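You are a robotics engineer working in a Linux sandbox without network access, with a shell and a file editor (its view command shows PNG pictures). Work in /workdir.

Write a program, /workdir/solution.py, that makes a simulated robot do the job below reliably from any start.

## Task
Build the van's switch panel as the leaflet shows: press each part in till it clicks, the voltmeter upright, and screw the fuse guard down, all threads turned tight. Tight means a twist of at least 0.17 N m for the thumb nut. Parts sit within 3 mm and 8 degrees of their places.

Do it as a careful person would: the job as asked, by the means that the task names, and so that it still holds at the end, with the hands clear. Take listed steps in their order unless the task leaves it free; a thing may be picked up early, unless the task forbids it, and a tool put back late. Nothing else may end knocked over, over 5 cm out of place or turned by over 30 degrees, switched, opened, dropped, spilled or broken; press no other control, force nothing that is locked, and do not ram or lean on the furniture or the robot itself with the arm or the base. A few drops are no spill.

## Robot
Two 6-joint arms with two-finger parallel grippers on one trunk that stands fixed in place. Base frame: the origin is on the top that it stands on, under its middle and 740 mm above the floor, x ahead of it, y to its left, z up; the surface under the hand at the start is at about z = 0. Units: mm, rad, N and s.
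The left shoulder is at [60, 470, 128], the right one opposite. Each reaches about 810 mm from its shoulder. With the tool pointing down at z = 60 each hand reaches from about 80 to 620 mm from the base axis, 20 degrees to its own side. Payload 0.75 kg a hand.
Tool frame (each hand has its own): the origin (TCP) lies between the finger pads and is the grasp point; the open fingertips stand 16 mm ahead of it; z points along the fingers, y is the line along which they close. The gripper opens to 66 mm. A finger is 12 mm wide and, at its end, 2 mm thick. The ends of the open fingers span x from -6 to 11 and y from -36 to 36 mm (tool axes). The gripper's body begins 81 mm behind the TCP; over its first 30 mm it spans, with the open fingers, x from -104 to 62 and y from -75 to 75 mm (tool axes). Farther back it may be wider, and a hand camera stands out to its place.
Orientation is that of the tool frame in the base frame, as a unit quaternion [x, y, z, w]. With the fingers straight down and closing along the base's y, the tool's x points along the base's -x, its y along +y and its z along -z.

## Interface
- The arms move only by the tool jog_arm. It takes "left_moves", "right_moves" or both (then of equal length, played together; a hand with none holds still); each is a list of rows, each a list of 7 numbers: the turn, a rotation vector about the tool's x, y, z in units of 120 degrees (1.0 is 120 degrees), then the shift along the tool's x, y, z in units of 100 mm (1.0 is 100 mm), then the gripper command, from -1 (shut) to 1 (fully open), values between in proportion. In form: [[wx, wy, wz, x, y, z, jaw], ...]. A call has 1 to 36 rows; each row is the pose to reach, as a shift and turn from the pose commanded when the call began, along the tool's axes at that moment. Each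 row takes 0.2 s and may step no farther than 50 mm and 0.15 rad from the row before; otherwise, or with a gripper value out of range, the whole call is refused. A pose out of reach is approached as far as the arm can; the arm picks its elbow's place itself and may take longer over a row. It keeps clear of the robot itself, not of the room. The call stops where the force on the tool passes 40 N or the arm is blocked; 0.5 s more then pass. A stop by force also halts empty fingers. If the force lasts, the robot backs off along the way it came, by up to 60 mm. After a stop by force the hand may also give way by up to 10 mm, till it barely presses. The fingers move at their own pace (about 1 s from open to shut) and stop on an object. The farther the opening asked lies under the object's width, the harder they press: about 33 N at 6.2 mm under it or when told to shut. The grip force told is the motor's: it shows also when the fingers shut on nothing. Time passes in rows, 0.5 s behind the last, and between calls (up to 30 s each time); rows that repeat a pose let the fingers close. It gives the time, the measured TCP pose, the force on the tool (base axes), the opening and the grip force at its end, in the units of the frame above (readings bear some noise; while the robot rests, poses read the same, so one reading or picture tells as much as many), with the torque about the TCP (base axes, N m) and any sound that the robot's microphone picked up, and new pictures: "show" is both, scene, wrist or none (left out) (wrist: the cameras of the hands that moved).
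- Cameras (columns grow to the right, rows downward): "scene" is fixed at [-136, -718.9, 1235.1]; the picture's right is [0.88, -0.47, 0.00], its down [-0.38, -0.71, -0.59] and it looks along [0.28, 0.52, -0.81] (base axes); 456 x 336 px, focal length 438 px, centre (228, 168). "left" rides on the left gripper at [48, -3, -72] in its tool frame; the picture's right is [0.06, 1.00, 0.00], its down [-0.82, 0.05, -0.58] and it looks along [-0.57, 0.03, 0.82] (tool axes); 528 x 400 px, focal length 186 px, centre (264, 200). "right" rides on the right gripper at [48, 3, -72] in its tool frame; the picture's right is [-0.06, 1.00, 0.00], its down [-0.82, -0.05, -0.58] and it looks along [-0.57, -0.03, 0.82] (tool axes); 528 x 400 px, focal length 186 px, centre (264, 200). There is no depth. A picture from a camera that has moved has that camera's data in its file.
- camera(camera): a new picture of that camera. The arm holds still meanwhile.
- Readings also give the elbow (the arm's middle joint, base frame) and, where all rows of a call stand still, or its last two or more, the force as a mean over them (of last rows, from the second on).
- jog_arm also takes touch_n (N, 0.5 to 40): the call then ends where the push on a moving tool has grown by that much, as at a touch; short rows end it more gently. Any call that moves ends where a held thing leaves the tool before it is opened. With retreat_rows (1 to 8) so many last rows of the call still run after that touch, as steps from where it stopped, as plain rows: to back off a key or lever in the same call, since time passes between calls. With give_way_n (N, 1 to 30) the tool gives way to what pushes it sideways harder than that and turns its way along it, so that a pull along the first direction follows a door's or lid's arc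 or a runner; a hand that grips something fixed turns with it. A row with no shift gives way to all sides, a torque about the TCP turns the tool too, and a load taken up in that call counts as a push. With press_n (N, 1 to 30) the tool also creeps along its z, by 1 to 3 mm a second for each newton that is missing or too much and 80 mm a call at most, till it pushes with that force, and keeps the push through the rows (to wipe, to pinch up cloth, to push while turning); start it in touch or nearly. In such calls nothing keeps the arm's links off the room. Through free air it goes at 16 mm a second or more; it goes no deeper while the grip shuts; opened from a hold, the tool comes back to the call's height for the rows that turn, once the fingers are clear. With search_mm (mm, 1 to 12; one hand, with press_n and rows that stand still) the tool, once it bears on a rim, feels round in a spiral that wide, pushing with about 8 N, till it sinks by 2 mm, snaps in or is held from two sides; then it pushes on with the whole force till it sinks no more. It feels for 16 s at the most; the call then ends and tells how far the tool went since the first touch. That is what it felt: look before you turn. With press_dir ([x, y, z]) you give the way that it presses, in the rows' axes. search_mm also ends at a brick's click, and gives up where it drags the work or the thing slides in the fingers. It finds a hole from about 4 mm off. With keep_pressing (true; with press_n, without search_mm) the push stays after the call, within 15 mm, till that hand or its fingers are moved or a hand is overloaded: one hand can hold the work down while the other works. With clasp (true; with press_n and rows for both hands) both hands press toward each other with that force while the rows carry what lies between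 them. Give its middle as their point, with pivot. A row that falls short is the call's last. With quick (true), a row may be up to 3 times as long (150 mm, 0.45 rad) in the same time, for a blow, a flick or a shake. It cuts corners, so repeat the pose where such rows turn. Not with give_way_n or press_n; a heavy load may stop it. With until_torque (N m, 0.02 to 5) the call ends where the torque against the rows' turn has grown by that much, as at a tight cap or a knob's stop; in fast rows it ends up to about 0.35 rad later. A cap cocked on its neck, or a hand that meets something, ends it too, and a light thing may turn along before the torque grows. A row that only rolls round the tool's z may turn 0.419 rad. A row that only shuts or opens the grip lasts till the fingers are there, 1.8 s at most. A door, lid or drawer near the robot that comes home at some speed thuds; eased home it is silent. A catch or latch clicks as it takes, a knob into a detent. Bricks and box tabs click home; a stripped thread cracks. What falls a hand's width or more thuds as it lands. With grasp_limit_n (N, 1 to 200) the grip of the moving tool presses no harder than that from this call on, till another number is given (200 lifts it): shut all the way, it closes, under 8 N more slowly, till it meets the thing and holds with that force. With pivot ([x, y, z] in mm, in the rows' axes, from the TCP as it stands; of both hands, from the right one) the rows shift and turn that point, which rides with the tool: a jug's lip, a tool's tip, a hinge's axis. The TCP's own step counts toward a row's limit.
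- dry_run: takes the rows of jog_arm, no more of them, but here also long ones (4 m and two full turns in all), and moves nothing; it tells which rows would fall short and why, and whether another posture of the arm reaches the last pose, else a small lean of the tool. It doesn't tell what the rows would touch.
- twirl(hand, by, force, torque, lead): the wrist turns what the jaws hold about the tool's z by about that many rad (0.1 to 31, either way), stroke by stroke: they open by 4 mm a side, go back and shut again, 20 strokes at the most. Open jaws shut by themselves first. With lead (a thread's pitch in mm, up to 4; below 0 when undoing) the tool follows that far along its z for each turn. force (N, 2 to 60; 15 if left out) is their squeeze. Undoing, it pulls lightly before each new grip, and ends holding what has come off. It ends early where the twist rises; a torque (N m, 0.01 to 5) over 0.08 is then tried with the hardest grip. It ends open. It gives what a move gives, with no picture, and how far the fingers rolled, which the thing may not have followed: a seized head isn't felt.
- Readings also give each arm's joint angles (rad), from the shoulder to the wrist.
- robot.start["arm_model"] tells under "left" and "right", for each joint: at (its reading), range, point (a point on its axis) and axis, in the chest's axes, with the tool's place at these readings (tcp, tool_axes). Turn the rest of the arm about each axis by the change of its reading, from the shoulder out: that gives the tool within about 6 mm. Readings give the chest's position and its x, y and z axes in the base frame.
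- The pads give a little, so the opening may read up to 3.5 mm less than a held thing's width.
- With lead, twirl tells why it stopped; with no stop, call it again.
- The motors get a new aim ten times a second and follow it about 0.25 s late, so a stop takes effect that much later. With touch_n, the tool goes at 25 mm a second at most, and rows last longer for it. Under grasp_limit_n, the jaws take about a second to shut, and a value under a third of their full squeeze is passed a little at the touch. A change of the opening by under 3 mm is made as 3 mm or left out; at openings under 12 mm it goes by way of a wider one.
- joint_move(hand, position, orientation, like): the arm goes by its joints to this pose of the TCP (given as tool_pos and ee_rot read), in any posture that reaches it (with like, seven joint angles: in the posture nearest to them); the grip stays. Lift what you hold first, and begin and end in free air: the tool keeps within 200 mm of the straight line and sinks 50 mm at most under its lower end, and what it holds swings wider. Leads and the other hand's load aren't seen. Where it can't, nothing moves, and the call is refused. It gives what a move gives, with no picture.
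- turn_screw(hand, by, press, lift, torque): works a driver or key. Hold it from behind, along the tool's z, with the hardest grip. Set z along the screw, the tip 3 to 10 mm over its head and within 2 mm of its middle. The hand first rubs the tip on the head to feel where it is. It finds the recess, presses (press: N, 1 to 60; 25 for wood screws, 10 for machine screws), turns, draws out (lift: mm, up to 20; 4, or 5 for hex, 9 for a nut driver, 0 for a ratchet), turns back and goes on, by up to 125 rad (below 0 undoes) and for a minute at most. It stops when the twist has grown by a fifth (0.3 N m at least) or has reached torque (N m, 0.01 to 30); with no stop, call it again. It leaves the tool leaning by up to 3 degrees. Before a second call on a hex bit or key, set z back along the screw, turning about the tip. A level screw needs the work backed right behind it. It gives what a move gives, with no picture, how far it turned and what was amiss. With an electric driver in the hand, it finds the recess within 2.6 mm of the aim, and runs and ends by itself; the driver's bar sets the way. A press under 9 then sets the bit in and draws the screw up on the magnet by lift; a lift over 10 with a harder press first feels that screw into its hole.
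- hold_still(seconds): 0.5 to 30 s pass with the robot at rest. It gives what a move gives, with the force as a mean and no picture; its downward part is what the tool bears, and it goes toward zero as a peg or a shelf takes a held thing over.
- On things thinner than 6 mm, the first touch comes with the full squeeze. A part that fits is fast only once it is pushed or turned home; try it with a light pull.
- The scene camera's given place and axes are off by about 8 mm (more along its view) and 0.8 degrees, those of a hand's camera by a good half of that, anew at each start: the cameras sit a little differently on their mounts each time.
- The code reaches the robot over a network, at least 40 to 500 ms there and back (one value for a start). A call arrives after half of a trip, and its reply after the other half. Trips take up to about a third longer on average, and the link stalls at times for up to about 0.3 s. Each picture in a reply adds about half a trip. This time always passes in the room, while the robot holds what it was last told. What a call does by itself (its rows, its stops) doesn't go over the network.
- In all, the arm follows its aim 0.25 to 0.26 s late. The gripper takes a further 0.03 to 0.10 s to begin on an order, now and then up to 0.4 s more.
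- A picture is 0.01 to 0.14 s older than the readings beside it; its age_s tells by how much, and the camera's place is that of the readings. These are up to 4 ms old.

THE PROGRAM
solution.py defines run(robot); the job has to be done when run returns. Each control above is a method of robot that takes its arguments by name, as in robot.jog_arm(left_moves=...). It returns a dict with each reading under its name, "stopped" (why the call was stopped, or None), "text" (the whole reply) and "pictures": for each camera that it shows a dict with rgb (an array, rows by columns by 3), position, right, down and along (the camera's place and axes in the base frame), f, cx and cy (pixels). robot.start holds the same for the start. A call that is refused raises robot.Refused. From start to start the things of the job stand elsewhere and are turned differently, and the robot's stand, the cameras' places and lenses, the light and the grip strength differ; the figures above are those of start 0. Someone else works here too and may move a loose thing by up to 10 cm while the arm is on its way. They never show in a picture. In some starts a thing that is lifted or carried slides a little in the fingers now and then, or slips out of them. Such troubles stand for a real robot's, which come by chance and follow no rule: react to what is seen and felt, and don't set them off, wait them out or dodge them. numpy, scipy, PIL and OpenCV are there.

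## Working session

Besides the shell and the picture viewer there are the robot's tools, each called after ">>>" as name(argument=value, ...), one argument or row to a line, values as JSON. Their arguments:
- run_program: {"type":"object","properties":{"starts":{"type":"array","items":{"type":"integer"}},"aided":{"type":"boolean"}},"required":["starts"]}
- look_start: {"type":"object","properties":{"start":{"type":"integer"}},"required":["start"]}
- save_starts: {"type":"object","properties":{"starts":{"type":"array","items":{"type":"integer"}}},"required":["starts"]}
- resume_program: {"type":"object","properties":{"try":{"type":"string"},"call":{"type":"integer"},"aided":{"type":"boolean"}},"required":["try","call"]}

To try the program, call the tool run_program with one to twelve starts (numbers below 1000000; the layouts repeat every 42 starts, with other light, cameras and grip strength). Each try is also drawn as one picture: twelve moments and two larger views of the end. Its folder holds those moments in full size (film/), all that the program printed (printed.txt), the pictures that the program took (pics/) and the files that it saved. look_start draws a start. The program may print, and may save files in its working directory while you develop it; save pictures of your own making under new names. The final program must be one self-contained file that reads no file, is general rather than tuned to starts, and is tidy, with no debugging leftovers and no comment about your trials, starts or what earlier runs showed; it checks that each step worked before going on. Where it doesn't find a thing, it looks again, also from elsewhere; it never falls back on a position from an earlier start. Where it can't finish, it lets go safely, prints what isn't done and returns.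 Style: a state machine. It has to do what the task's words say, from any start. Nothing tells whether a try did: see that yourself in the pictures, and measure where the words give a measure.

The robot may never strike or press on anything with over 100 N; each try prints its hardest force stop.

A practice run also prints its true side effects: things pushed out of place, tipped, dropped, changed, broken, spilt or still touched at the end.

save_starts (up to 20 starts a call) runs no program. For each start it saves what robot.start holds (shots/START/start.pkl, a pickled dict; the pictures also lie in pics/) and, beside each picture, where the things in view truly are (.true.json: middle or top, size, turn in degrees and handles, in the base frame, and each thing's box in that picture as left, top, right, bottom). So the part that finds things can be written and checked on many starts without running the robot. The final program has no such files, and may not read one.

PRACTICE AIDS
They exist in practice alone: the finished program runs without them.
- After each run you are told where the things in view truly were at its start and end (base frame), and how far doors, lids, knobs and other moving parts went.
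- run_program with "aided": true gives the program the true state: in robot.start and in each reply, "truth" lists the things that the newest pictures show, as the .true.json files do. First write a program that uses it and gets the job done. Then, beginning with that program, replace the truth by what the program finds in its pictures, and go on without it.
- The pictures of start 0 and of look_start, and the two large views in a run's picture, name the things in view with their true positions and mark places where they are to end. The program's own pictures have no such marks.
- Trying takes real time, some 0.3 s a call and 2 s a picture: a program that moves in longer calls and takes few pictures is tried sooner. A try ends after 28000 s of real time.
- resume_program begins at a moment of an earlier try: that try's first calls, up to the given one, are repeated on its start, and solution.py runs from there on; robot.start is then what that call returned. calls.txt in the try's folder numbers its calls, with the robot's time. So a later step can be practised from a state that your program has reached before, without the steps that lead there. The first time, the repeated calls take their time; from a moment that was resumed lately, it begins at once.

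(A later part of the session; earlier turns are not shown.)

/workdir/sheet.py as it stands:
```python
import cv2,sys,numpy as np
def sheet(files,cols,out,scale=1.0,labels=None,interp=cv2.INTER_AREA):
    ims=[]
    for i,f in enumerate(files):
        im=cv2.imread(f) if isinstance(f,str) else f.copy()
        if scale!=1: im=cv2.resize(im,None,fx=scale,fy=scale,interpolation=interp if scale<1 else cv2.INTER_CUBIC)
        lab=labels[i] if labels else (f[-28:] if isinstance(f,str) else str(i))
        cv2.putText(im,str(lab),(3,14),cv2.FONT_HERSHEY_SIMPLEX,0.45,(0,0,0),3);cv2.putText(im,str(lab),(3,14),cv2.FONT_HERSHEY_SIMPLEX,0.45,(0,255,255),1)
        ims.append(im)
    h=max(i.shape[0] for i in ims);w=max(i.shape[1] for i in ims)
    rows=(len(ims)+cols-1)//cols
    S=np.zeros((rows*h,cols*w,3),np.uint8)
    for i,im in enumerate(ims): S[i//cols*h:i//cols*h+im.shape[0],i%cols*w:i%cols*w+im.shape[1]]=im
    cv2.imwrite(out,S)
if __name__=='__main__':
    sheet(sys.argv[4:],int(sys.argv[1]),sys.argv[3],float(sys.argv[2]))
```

```bash
cd /workdir && for r in runs/027*; do awk -v r=${r#runs/027_start} '/^LAND/{l=$0; getline; h=$0; s=""; n=0; next} l&&/^seat/{s=$0; next} l&&s&&/^== (done|recover|locate)/{print r, l, "|", h, "|", s, "|", $2; l=""}' $r/log.txt; done | sed -E 's/  */ /g; s/\[ /[/g; s/ \]/]/g; s/LAND //; s/HELD truth/H/; s/yaw -?[0-9.]+ //g; s/\] \[[^]]*\] truth/] T/; s/([0-9]\.[0-9])[0-9]/\1/g' | cut -c1-220
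```

```text
10 off -0.9 h 7.4 tips [-1.7 0.6 7.4] right tilt 29 cam 5 | H [-49. 108. 67.] tilt 9 | seat v132 q -0.3 [-46.2 108. 56.2] T [-32. 104. 57.] tilt 97 | locate
10 off 0 h 3.9 tips [0.2 0.8 3.9] left tilt 37 cam 11 | H [-46. 109. 62.] tilt 1 | seat v146 q 0.1 [-45.7 108.1 61.2] T [-46. 111. 62.] tilt 10 | locate
10 off 0 h 5.3 tips [0.1 -0.2 5.2] left tilt 1 cam 26 | H [-46. 108. 62.] tilt 0 | seat v154 q 0.1 [-45.8 108.3 61.2] T [-46. 106. 61.] tilt 14 | locate
10 off 1.6 h 8.4 tips [-0.0 -0.7 8.4] left tilt 28 cam 3 | H [-49. 68. 63.] tilt 24 | seat v167 q 0.4 [-43.3 68.6 60.8] T [-46. 69. 59.] tilt 79 | recover
10 off 0 h 5.3 tips [0.2 0.8 5.3] right tilt 37 cam 12 | H [-46. 69. 62.] tilt 1 | seat v181 q 0.0 [-45.2 69.1 61.] T [-46. 71. 62.] tilt 12 | locate
19 off 0.9 h 3.9 tips [0.8 -1.3 3.9] left tilt 45 cam 17 | H [-46. 107. 62.] tilt 1 | seat v127 q 0.0 [-46.6 107.5 61.1] T [-46. 110. 61.] tilt 21 | locate
26 off -1.6 h 7.4 tips [-1.2 -0.4 7.5] left tilt 37 cam 13 | H [-47. 107. 63.] tilt 4 | seat v246 q 0.0 [-45.7 108.2 56.5] T [-47. 105. 62.] tilt 16 | locate
26 off 0 h 2.3 tips [0.2 -0.4 2.3] left tilt 38 cam 13 | H [-47. 68. 62.] tilt 3 | seat v263 q 0.0 [-46.5 69.1 61.1] T [-47. 70. 62.] tilt 15 | locate
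26 off -0.9 h 1.8 tips [-0.7 -1.3 1.9] left tilt 38 cam 14 | H [-47. 29. 62.] tilt 6 | seat v280 q 0.3 [-45.6 30.5 56.5] T [-47. 31. 61.] tilt 16 | recover
26 off 1.6 h 4.3 tips [1.1 -0.6 4.4] left tilt 37 cam 12 | H [-46. -10. 61.] tilt 4 | seat v291 q 0.4 [-45.3 -10.8 60.9] T [-46. -11. 61.] tilt 8 | done
3 off 0 h 4.0 tips [-0.2 -0.7 4.0] left tilt 37 cam 12 | H [-46. 107. 62.] tilt 2 | seat v150 q 0.2 [-46.2 108. 61.2] T [-46. 110. 62.] tilt 18 | locate
3 off -0.9 h 1.3 tips [-1.6 0.0 1.2] right tilt 27 cam 7 | H [-51. 68. 64.] tilt 9 | seat v176 q -0.4 [-43.6 68.6 60.9] T [-36. 70. 57.] tilt 99 | locate
3 off 0 h 2.9 tips [0.0 -0.3 2.9] left tilt 37 cam 12 | H [-46. 69. 63.] tilt 2 | seat v190 q 0.1 [-45.2 70.4 57.6] T [-46. 72. 62.] tilt 15 | locate
3 off 1.6 h 10.0 tips [1.5 -0.4 10.0] left tilt 52 cam 72 | H [-43. 30. 65.] tilt 2 | seat v201 q 0.2 [-43.2 29.9 61.1] T [-41. 31. 62.] tilt 33 | locate
3 off 0 h 6.2 tips [0.4 0.0 6.2] left tilt 22 cam 46 | H [-45. 30. 63.] tilt 3 | seat v209 q 0.3 [-45.2 29.2 61.3] T [-45. 27. 62.] tilt 16 | done
3 off 0 h 3.2 tips [0.0 -0.7 3.2] left tilt 38 cam 13 | H [-46. -10. 62.] tilt 2 | seat v223 q 0.2 [-45.3 -8.1 57.5] T [-46. -7. 61.] tilt 15 | locate
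33 off 0 h 3.7 tips [0.9 -0.0 3.7] left tilt 52 cam 22 | H [-46. 108. 63.] tilt 1 | seat v129 q 0.0 [-46.1 108.4 61.2] T [-46. 105. 62.] tilt 18 | locate
33 off -0.9 h 5.0 tips [-0.1 0.4 5.1] left tilt 38 cam 9 | H [-46. 70. 62.] tilt 2 | seat v140 q -0.0 [-46.1 69.6 61.2] T [-46. 67. 62.] tilt 18 | locate
38 off -1.6 h 7.3 tips [-1.4 -0.7 7.3] left tilt 37 cam 11 | H [-47. 107. 63.] tilt 4 | seat v199 q 0.1 [-46. 107.8 55.7] T [-47. 105. 62.] tilt 13 | locate
38 off 0 h 7.8 tips [0.3 -0.7 7.8] left tilt 37 cam 11 | H [-46. 68. 61.] tilt 2 | seat v210 q 0.2 [-46. 70.5 61.2] T [-46. 70. 61.] tilt 14 | locate
38 off 0 h 6.2 tips [-0.2 0.0 6.2] left tilt 0 cam 25 | H [-46. 68. 61.] tilt 7 | seat v218 q 0.4 [-46.5 69.2 60.9] T [-47. 69. 61.] tilt 10 | recover
38 off -0.9 h 5.2 tips [-0.5 1.5 5.2] left tilt 38 cam 11 | H [-46. 32. 61.] tilt 2 | seat v278 q 0.2 [-48.1 29.5 61.] T [-46. 29. 61.] tilt 20 | locate
4 off -0.9 h 5.2 tips [0.1 -0.1 5.3] left tilt 37 cam 11 | H [-46. 107. 62.] tilt 1 | seat v119 q 0.3 [-46.3 109. 61.1] T [-46. 110. 61.] tilt 16 | recover
4 off 1.6 h 4.2 tips [2.6 0.3 4.2] left tilt 31 cam 4 | H [-45. 69. 62.] tilt 6 | seat v138 q 0.1 [-44.8 69. 61.] T [-45. 71. 62.] tilt 16 | locate
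4 off 0 h 7.3 tips [0.2 0.4 7.3] left tilt 0 cam 24 | H [-46. 69. 63.] tilt 2 | seat v149 q 0.1 [-46.5 69. 60.9] T [-46. 71. 62.] tilt 17 | locate
4 off 0 h 6.7 tips [-0.2 -0.7 6.7] left tilt 45 cam 18 | H [-46. 29. 62.] tilt 0 | seat v166 q 0.3 [-48.2 30.1 61.] T [-46. 32. 62.] tilt 19 | done
7 off 0.9 h 9.3 tips [1.2 0.3 9.3] left tilt 53 cam 23 | H [-44. 108. 62.] tilt 2 | seat v134 q 0.4 [-45.1 106.7 60.9] T [-45. 106. 61.] tilt 14 | done
7 off -1.6 h 7.5 tips [-1.7 -0.8 7.5] left tilt 4 cam 17 | H [-52. 68. 60.] tilt 45 | seat v144 q -0.2 [-46.9 69.2 61.] T [-60. 68. 57.] tilt 69 | locate
7 off 0 h 2.1 tips [0.8 0.6 2.1] left tilt 37 cam 11 | H [-44. 69. 65.] tilt 153 | seat v152 q 0.4 [-45.1 69. 61.2] T [-41. 68. 61.] tilt 123 | recover
7 off 0 h 6.3 tips [0.3 -1.2 6.3] left tilt 37 cam 11 | H [-46. 67. 62.] tilt 2 | seat v168 q 0.0 [-45.8 69.3 55.9] T [-46. 71. 61.] tilt 21 | locate
8 off -1.6 h 6.2 tips [-2.1 -0.4 6.2] left tilt 21 cam 3 | H [-51. 108. 62.] tilt 17 | seat v224 q 0.5 [-42.8 108. 60.7] T [-46. 108. 59.] tilt 79 | recover
8 off 0 h 6.1 tips [0.3 -0.8 6.2] left tilt 45 cam 17 | H [-46. 108. 62.] tilt 1 | seat v265 q 0.1 [-45.5 108. 61.2] T [-46. 111. 62.] tilt 19 | locate
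```

```bash
cd /workdir
cat fs.py | head -30; for r in 3 4 26 7 38; do echo "--- $r"; awk '/^== press .*fuse/{p=1; printf "%s | ", last; next} /^(seat|close)/{last=$0} p&&/^push/{gsub(/\[ */,"["); gsub(/ +/," "); if(!first){first=$0}; l=$0; next} p&&!/^push/{print l, "|", $1,$2,$3,$4,$5; p=0; first=""}' runs/027_start$r/log.txt | sed -E 's/  */ /g; s/\[ /[/g; s/ \]/]/g; s/\] \[[^]]*\] (truth|[0-9]+ truth)/] T/; s/yaw -?[0-9.]+ //g;s/([0-9]\.[0-9])[0-9]/\1/g' | cut -c1-220; done
```

```text
import cv2,glob,sys,os
from sheet import sheet
r=sorted(glob.glob('runs/'+sys.argv[1]+'*'))[0]; f=sorted(glob.glob(r+'/f/*.png'))
if len(sys.argv)>2: ids=eval(sys.argv[2]); f=[x for x in f if int(os.path.basename(x)[:3]) in ids]
sheet([cv2.resize(cv2.imread(x),(150,150),interpolation=cv2.INTER_AREA) for x in f],10,'view/a.png',1,[os.path.basename(x)[:-4] for x in f])
--- 3
close v151 q 0.3 [-46.7 109.6 60.8] T [-46. 110. 62.] tilt 18 | push 26.0 [-0.6 0.8 2.5] [-1.0 1.0] [-0.3 -0.7 35.2] [] | SETBACK it did not click
close v154 q 0.3 [-46.1 108.8 57.2] T [-46. 109. 58.] tilt 10 | push 20.0 [0.7 -1.6 0.0] [-0.2 1.3] [4.1 -9.1 15.4] ['snap'] | == done [orange fuse] call
close v191 q 0.3 [-46.9 72.5 61.7] T [-46. 72. 62.] tilt 15 | push 12.0 [-0.8 -0.4 0.4] [0.1 1.0] [0.6 -5.3 9.6] ['snap'] | == done [red fuse] call
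seat v209 q 0.3 [-45.2 29.2 61.3] T [-45. 27. 62.] tilt 16 | push 22.0 [1.2 2.7 0.3] [0.0 -5.] [-6.8 15.9 27.9] ['snap'] | == done [brown fuse] call
close v224 q 0.3 [-46. -6.2 60.6] T [-46. -7. 61.] tilt 15 | push 16.0 [0.2 -0.5 0.6] [0.0 -0.1] [-0.5 1.3 17.8] ['snap'] | == done [blue fuse] call
--- 4
seat v119 q 0.3 [-46.3 109. 61.1] T [-46. 110. 61.] tilt 16 | push 26.0 [-0.5 -1.1 2.6] [-0.4 2.2] [-0.2 -4.3 37.2] [] | SETBACK it did not click
close v120 q 0.4 [-46. 108.5 57.9] T [-46. 109. 58.] tilt 11 | push 24.0 [-0.0 -2.1 -0.6] [0.0 1.6] [4.1 -9.7 20.1] ['snap'] | == done [orange fuse] call
close v150 q 0.3 [-45.9 71.3 60.8] T [-46. 71. 62.] tilt 17 | push 12.0 [0.4 -1.1 -0.0] [0.2 1.0] [2.3 -6.1 7.9] ['snap'] | == done [red fuse] call
seat v166 q 0.3 [-48.2 30.1 61.] T [-46. 32. 62.] tilt 19 | push 24.0 [-3.0 -3.8 -0.1] [5. 5.] [2.1 -14.3 17.6] ['snap'] | == done [brown fuse] call
--- 26
close v247 q 0.3 [-47.2 106. 61.] T [-47. 105. 62.] tilt 16 | push 16.0 [-0.9 1.0 -0.5] [-0.5 0.2] [-1.8 3. 15.4] ['snap'] | == done [orange fuse] call
close v264 q 0.3 [-46.9 72.2 61.1] T [-47. 70. 62.] tilt 15 | push 16.0 [0.1 -0.9 -0.2] [-1.1 0.5] [2.7 -1.4 13.3] ['snap'] | == done [red fuse] call
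seat v280 q 0.3 [-45.6 30.5 56.5] T [-47. 31. 61.] tilt 16 | push 28.0 [1.6 -1.2 2.2] [-3.2 1.7] [4.3 -5.3 36.8] [] | SETBACK it did not click
close v281 q 0.3 [-46.1 30.4 57.2] T [-47. 30. 58.] tilt 11 | push 22.0 [0.0 -1.3 -0.8] [0.0 1.9] [4.4 -10.8 16.6] ['snap'] | == done [brown fuse] call
seat v291 q 0.4 [-45.3 -10.8 60.9] T [-46. -11. 61.] tilt 8 | push 20.0 [0.2 0.3 0.3] [0.8 -0.1] [0.2 -1.9 18.1] ['snap'] | == done [blue fuse] call
--- 7
seat v134 q 0.4 [-45.1 106.7 60.9] T [-45. 106. 61.] tilt 14 | push 22.0 [-1.1 1.5 -0.6] [0.2 -1.1] [-4.3 8.4 28.6] ['snap'] | == done [orange fuse] call
seat v152 q 0.4 [-45.1 69. 61.2] T [-41. 68. 61.] tilt 123 | push 4.0 [0.3 1.1 -2.6] [0.5 -0.0] [-0.8 -0.2 0.7] [] | SETBACK it did not click
close v202 q 0.3 [-46.3 72.7 59.5] T [-46. 71. 61.] tilt 21 | push 24.0 [0.4 2.4 1.7] [-0.5 -5.] [-5.7 16.4 32.8] [] | SETBACK the left arm was
--- 38
close v200 q 0.3 [-46.3 104.8 61.3] T [-47. 105. 62.] tilt 13 | push 12.0 [0.1 -0.2 -0.0] [-0.9 -0.0] [2.8 -2.9 10.1] ['snap'] | == done [orange fuse] call
seat v218 q 0.4 [-46.5 69.2 60.9] T [-47. 69. 61.] tilt 10 | push 26.0 [0.0 1.1 2.4] [-0.8 -0.5] [-0.7 3.6 34.] [] | SETBACK it did not click
close v262 q 0.3 [-45.9 69.8 57.] T [-46. 69. 59.] tilt 13 | push 26.0 [0.0 0.9 2.5] [0.2 0.6] [0.4 1.8 38.5] [] | SETBACK it did not click
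close v265 q 0.3 [-45.5 69.9 57.4] T [-46. 69. 59.] tilt 13 | push 28.0 [-0.1 0.4 2.4] [0.0 1.2] [-1. -0.7 36.7] [] | SETBACK the left arm was
close v268 q 0.3 [-45.7 69.4 56.9] T [-46. 70. 58.] tilt 8 | push 20.0 [0.2 -0.6 0.0] [0.2 0.2] [-1.8 2.1 22.4] ['snap'] | == done [red fuse] call
```

```bash
cd /workdir && for r in 3 26 38 40; do echo "--- $r"; grep -E "^found voltmeter" runs/027_start$r/log.txt | head -3; awk '/^== .*\[voltmeter\]/{p=1} /^== .*\[charger\]/{p=0} p&&/^(close|pre|hand|seat|plan|dial |found|it is|decide)/' runs/027_start$r/log.txt | sed -E 's/  */ /g; s/\[ /[/g; s/ \]/]/g;s/([0-9]\.[0-9][0-9])[0-9]+/\1/g' | grep -v "dial scores" | cut -c1-130 | head -22; done
```

```text
--- 3
found voltmeter 0.47 [-175.99 -151.05   16.43] 86
close v82 q 0.46 [-178.5 -149.4 16.9] [-2.47 1.68 0.51] 81 truth [-177. -151. 16.] yaw -85.0 tilt 81
dial None
plan 4.6 right tilt 45 lean 36 True 10.0
pre v85 q 0.13 [-178.9 -148.1 16.4] [-0.29 1.28 0.] truth [-177. -151. 16.] yaw -85.0 tilt 81
close v86 q 0.48 [-178.4 -149.6 16.7] [0.17 -0.18 0.26] 80 truth [-177. -151. 16.] yaw -85.0 tilt 81
dial None
plan 4.6 right tilt 45 lean 36 True 10.0
pre v89 q 0.13 [-178.6 -148.4 16.4] [-0.17 1.17 0.] truth [-177. -151. 16.] yaw -85.0 tilt 81
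close v90 q 0.45 [-178.5 -149.5 16.7] [-0.11 0.04 0.3] 81 truth [-177. -151. 16.] yaw -85.0 tilt 81
dial None
plan 4.6 right tilt 45 lean 36 True 10.0
pre v93 q 0.20 [-178.4 -148.4 16.4] [0.16 1.09 -0.] truth [-177. -151. 16.] yaw -85.0 tilt 81
close v94 q 0.47 [-178.3 -149.5 16.8] [0.27 0.02 0.43] 81 truth [-177. -151. 16.] yaw -85.0 tilt 81
dial None
plan 4.6 right tilt 45 lean 36 True 10.0
pre v97 q 0.18 [-178.6 -148.3 16.4] [-0.16 1.18 0.] truth [-177. -151. 16.] yaw -85.0 tilt 81
close v98 q 0.48 [-178.5 -149.5 16.9] [-0.03 -0.03 0.5] 81 truth [-177. -151. 16.] yaw -85.0 tilt 81
dial None
plan 4.6 right tilt 45 lean 36 True 10.0
pre v101 q 0.17 [-178.3 -148.2 16.4] [0.21 1.27 -0.] truth [-177. -151. 16.] yaw -85.0 tilt 81
close v102 q 0.47 [-178.6 -149.6 16.7] [-0.08 -0.1 0.3] 81 truth [-177. -151. 16.] yaw -85.0 tilt 81
dial None
--- 26
found voltmeter 0.38 [-57.41 -68.59  73.78] 57
found voltmeter 0.17 [-324.92  -32.73   24.36] 140
found voltmeter 0.18 [ -56.76 -100.86   69.66] 66
found voltmeter 0.38 [-57.41 -68.59 73.78] 57
close v107 q 0.21 [-49.8 -90.1 68.8] [7.64 -21.54 -4.96] 2 truth [-186. -347. 16.] yaw -53.0 tilt 81
found voltmeter 0.17 [-324.92 -32.73 24.36] 140
close v120 q 0.12 [-329.2 -22.5 24.3] [-4.28 10.21 -0.01] 129 truth [-186. -347. 16.] yaw -53.0 tilt 81
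found voltmeter 0.18 [-56.76 -100.86 69.66] 66
close v133 q 0.21 [-44.5 -93.3 69.8] [12.29 7.57 0.14] 4 truth [-186. -347. 16.] yaw -53.0 tilt 81
found voltmeter 0.15 [20.24 -116.97 70.1] 81
close v146 q 0.18 [16.7 -107.2 69.1] [-3.55 9.76 -0.97] 2 truth [-186. -347. 16.] yaw -53.0 tilt 81
found voltmeter 0.22 [148.92 242.26 17.75] 63
close v169 q 0.10 [172.1 241.5 21.9] [23.21 -0.75 4.17] 40 truth [-186. -347. 16.] yaw -53.0 tilt 81
found voltmeter 0.3 [-54.9 -82.58 68.01] 84
close v182 q 0.21 [-49.1 -92.7 70.1] [5.77 -10.16 2.1] 5 truth [-186. -347. 16.] yaw -53.0 tilt 81
found voltmeter 0.16 [-305.1 -19.16 19.77] 72
close v195 q 0.02 [-306.7 -6.8 23.6] [-1.59 12.4 3.83] 141 truth [-186. -347. 16.] yaw -53.0 tilt 81
found voltmeter 0.38 [-182.54 -343.09 16.11] 85
close v198 q 0.53 [-186.7 -346.5 15.8] [-4.18 -3.38 -0.28] 80 truth [-186. -347. 16.] yaw -53.0 tilt 81
dial None
plan 16.9 right tilt 98 lean 20 False 6
pre v201 q 0.54 [-187. -346.5 16.4] [-0.26 -0.04 0.01] truth [-186. -347. 16.] yaw -53.0 tilt 81
closed 35.0 44.00 [1.14 0.59 -0.16]
hand v202 q 0.06 [-187.1 -347.1 45.7] [-0. 0. 0. 0.11 0.02 -0.06] 35.0 truth [-180. -346. 45.] yaw -38.0 tilt 81
dial None
--- 38
found voltmeter 0.32 [155.44 246.17  20.54] 33
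found voltmeter 0.26 [-57.61 -61.88  71.15] 85
found voltmeter 0.53 [ -30.81 -461.19   15.22] 79
found voltmeter 0.32 [155.44 246.17 20.54] 33
close v102 q 0.08 [175.5 239.8 23.1] [20.08 -6.34 2.57] 57 truth [-28. -460. 16.] yaw 7.0 tilt 81
found voltmeter 0.26 [-57.61 -61.88 71.15] 85
close v115 q 0.22 [-49.8 -88. 70.3] [7.82 -26.14 -0.86] 6 truth [-28. -460. 16.] yaw 7.0 tilt 81
found voltmeter 0.53 [-30.81 -461.19 15.22] 79
close v128 q 0.45 [-31.2 -460.9 15.5] [-0.34 0.28 0.24] 81 truth [-28. -460. 16.] yaw 7.0 tilt 81
dial None
plan 4.6 right tilt 45 lean 36 True 10.0
pre v131 q 0.10 [-31.6 -463.4 16.4] [-0.45 -2.41 0.02] truth [-28. -460. 16.] yaw 7.0 tilt 81
close v132 q 0.46 [-31.3 -461. 15.3] [-0.11 -0.01 -1.08] 80 truth [-28. -460. 16.] yaw 7.0 tilt 81
dial 123.0
plan 4.6 right tilt 45 lean 35 True 10.0
pre v135 q 0.07 [-31.7 -463.5 16.4] [-0.45 -2.63 0.02] truth [-28. -460. 16.] yaw 7.0 tilt 81
close v136 q 0.44 [-31.1 -461. 15.1] [0.09 -0.15 -1.34] 80 truth [-28. -460. 16.] yaw 7.0 tilt 81
dial 123.0
plan 4.6 right tilt 45 lean 35 True 10.0
pre v139 q 0.09 [-31.7 -463.5 16.4] [-0.58 -2.69 0.01] truth [-28. -460. 16.] yaw 7.0 tilt 81
close v140 q 0.45 [-31.2 -461. 15.2] [-0.15 -0.17 -1.23] 80 truth [-28. -460. 16.] yaw 7.0 tilt 81
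dial 123.0
plan 4.6 right tilt 45 lean 35 True 10.0
pre v143 q 0.08 [-31.4 -463.5 16.4] [-0.17 -2.63 0.02] truth [-28. -460. 16.] yaw 7.0 tilt 81
close v144 q 0.45 [-31.2 -460.8 15.7] [0.02 0.07 -0.67] 80 truth [-28. -460. 16.] yaw 7.0 tilt 81
--- 40
found voltmeter 0.35 [-54.38 -77.9   68.91] 81
found voltmeter 0.34 [-57.11 -70.58  72.21] 54
found voltmeter 0.3 [-343.82  -29.85   23.33] 130
found guard 0.02 [153.75 -143.38 8.75] 0
found guard 0.22 [142.64 -117.25 2.67] 1
found voltmeter 0.34 [-57.11 -70.58 72.21] 54
found guard 0.1 [147.54 8.57 5.32] 1
close v128 q 0.20 [-49.7 -87.2 69.] [7.4 -16.58 -3.23] 2 truth [-182. -352. 16.] yaw 86.0 tilt 81
found guard 0.64 [117.04 13.82 22.43] 9
found voltmeter 0.3 [-343.82 -29.85 23.33] 130
close v141 q 0.10 [-342.7 -24.3 24.2] [1.17 5.54 0.91] 130 truth [-182. -352. 16.] yaw 86.0 tilt 81
found voltmeter 0.18 [156.42 -203.12 21.8] 33
close v154 q 0.08 [169.2 -196.2 21.9] [12.74 6.91 0.12] 38 truth [-182. -352. 16.] yaw 86.0 tilt 81
found voltmeter 0.17 [-304.69 -19.42 21.04] 107
close v167 q 0.16 [-307. -8.2 25.] [-2.27 11.22 3.95] 136 truth [-182. -352. 16.] yaw 86.0 tilt 81
found voltmeter 0.45 [-178.73 -354.33 15.2] 79
close v170 q 0.56 [-181. -352.6 15.3] [-2.23 1.7 0.08] 82 truth [-182. -352. 16.] yaw 86.0 tilt 81
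dial None
plan 19.2 right tilt 120 lean 42 True 10.0
pre v173 q 0.42 [-180.8 -352.9 16.4] [-0.07 -0.32 0.02] truth [-182. -352. 16.] yaw 86.0 tilt 81
closed 26.7 27.7 [-0.44 -0.02 0.58]
hand v174 q 0.17 [-179.5 -352.2 46.2] [-0. -0. -0. -0.17 0.03 -0.01] 26.7 truth [-180. -352. 46.] yaw 86.0 tilt 81
dial None
decide 17.3 [-195. -40. 17.73] 29.84
hand v175 q 0.59 [-195.5 -40. 36.7] [-0. -0. -0. -0.04 0.06 -0.04] 26.7 truth [-195. -39. 37.] yaw 118.0 tilt 90
```

```bash
cd /workdir && ls && wc src/*.py
```

```text
__pycache__
build.py
cal1.py
cal2.py
cal3.py
con.py
core.py
crop.py
dev.py
dial.pkl
ds.py
exp
fing.py
fs.py
geo1.py
geo2.py
hh.py
kin.py
lag.py
lg.sh
meas.py
o1.txt
o2.txt
pics
plot.py
quads.pkl
rect.py
runs
sheet.py
shots
solution.py
src
src_v1
src_v2
src_v3
src_v4
start0
stats.py
t1.py
t10.py
t11.py
t12.py
t13.py
t14.py
t2.py
t20.py
t21.py
t22.py
t3.py
t30.py
t31.py
t32.py
t4.py
t40.py
t5.py
t50.py
t51.py
t52.py
t6.py
t7.py
t8.py
t9.py
templ0.png
view
vs.py
xlib.py
zs.py
   196    937   7328 src/a_base.py
   257   1606  12753 src/b_kit.py
    73    409   3286 src/c_scene.py
   202   1289  10360 src/d_view.py
   403   2762  22219 src/e_find.py
   174   1099   9163 src/e_survey.py
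   352   1954  17336 src/f_arm.py
    86    609   4515 src/g_look.py
   222   1533  11551 src/h_plan.py
   446   2160  20120 src/j_job.py
  2411  14358 118631 total
```

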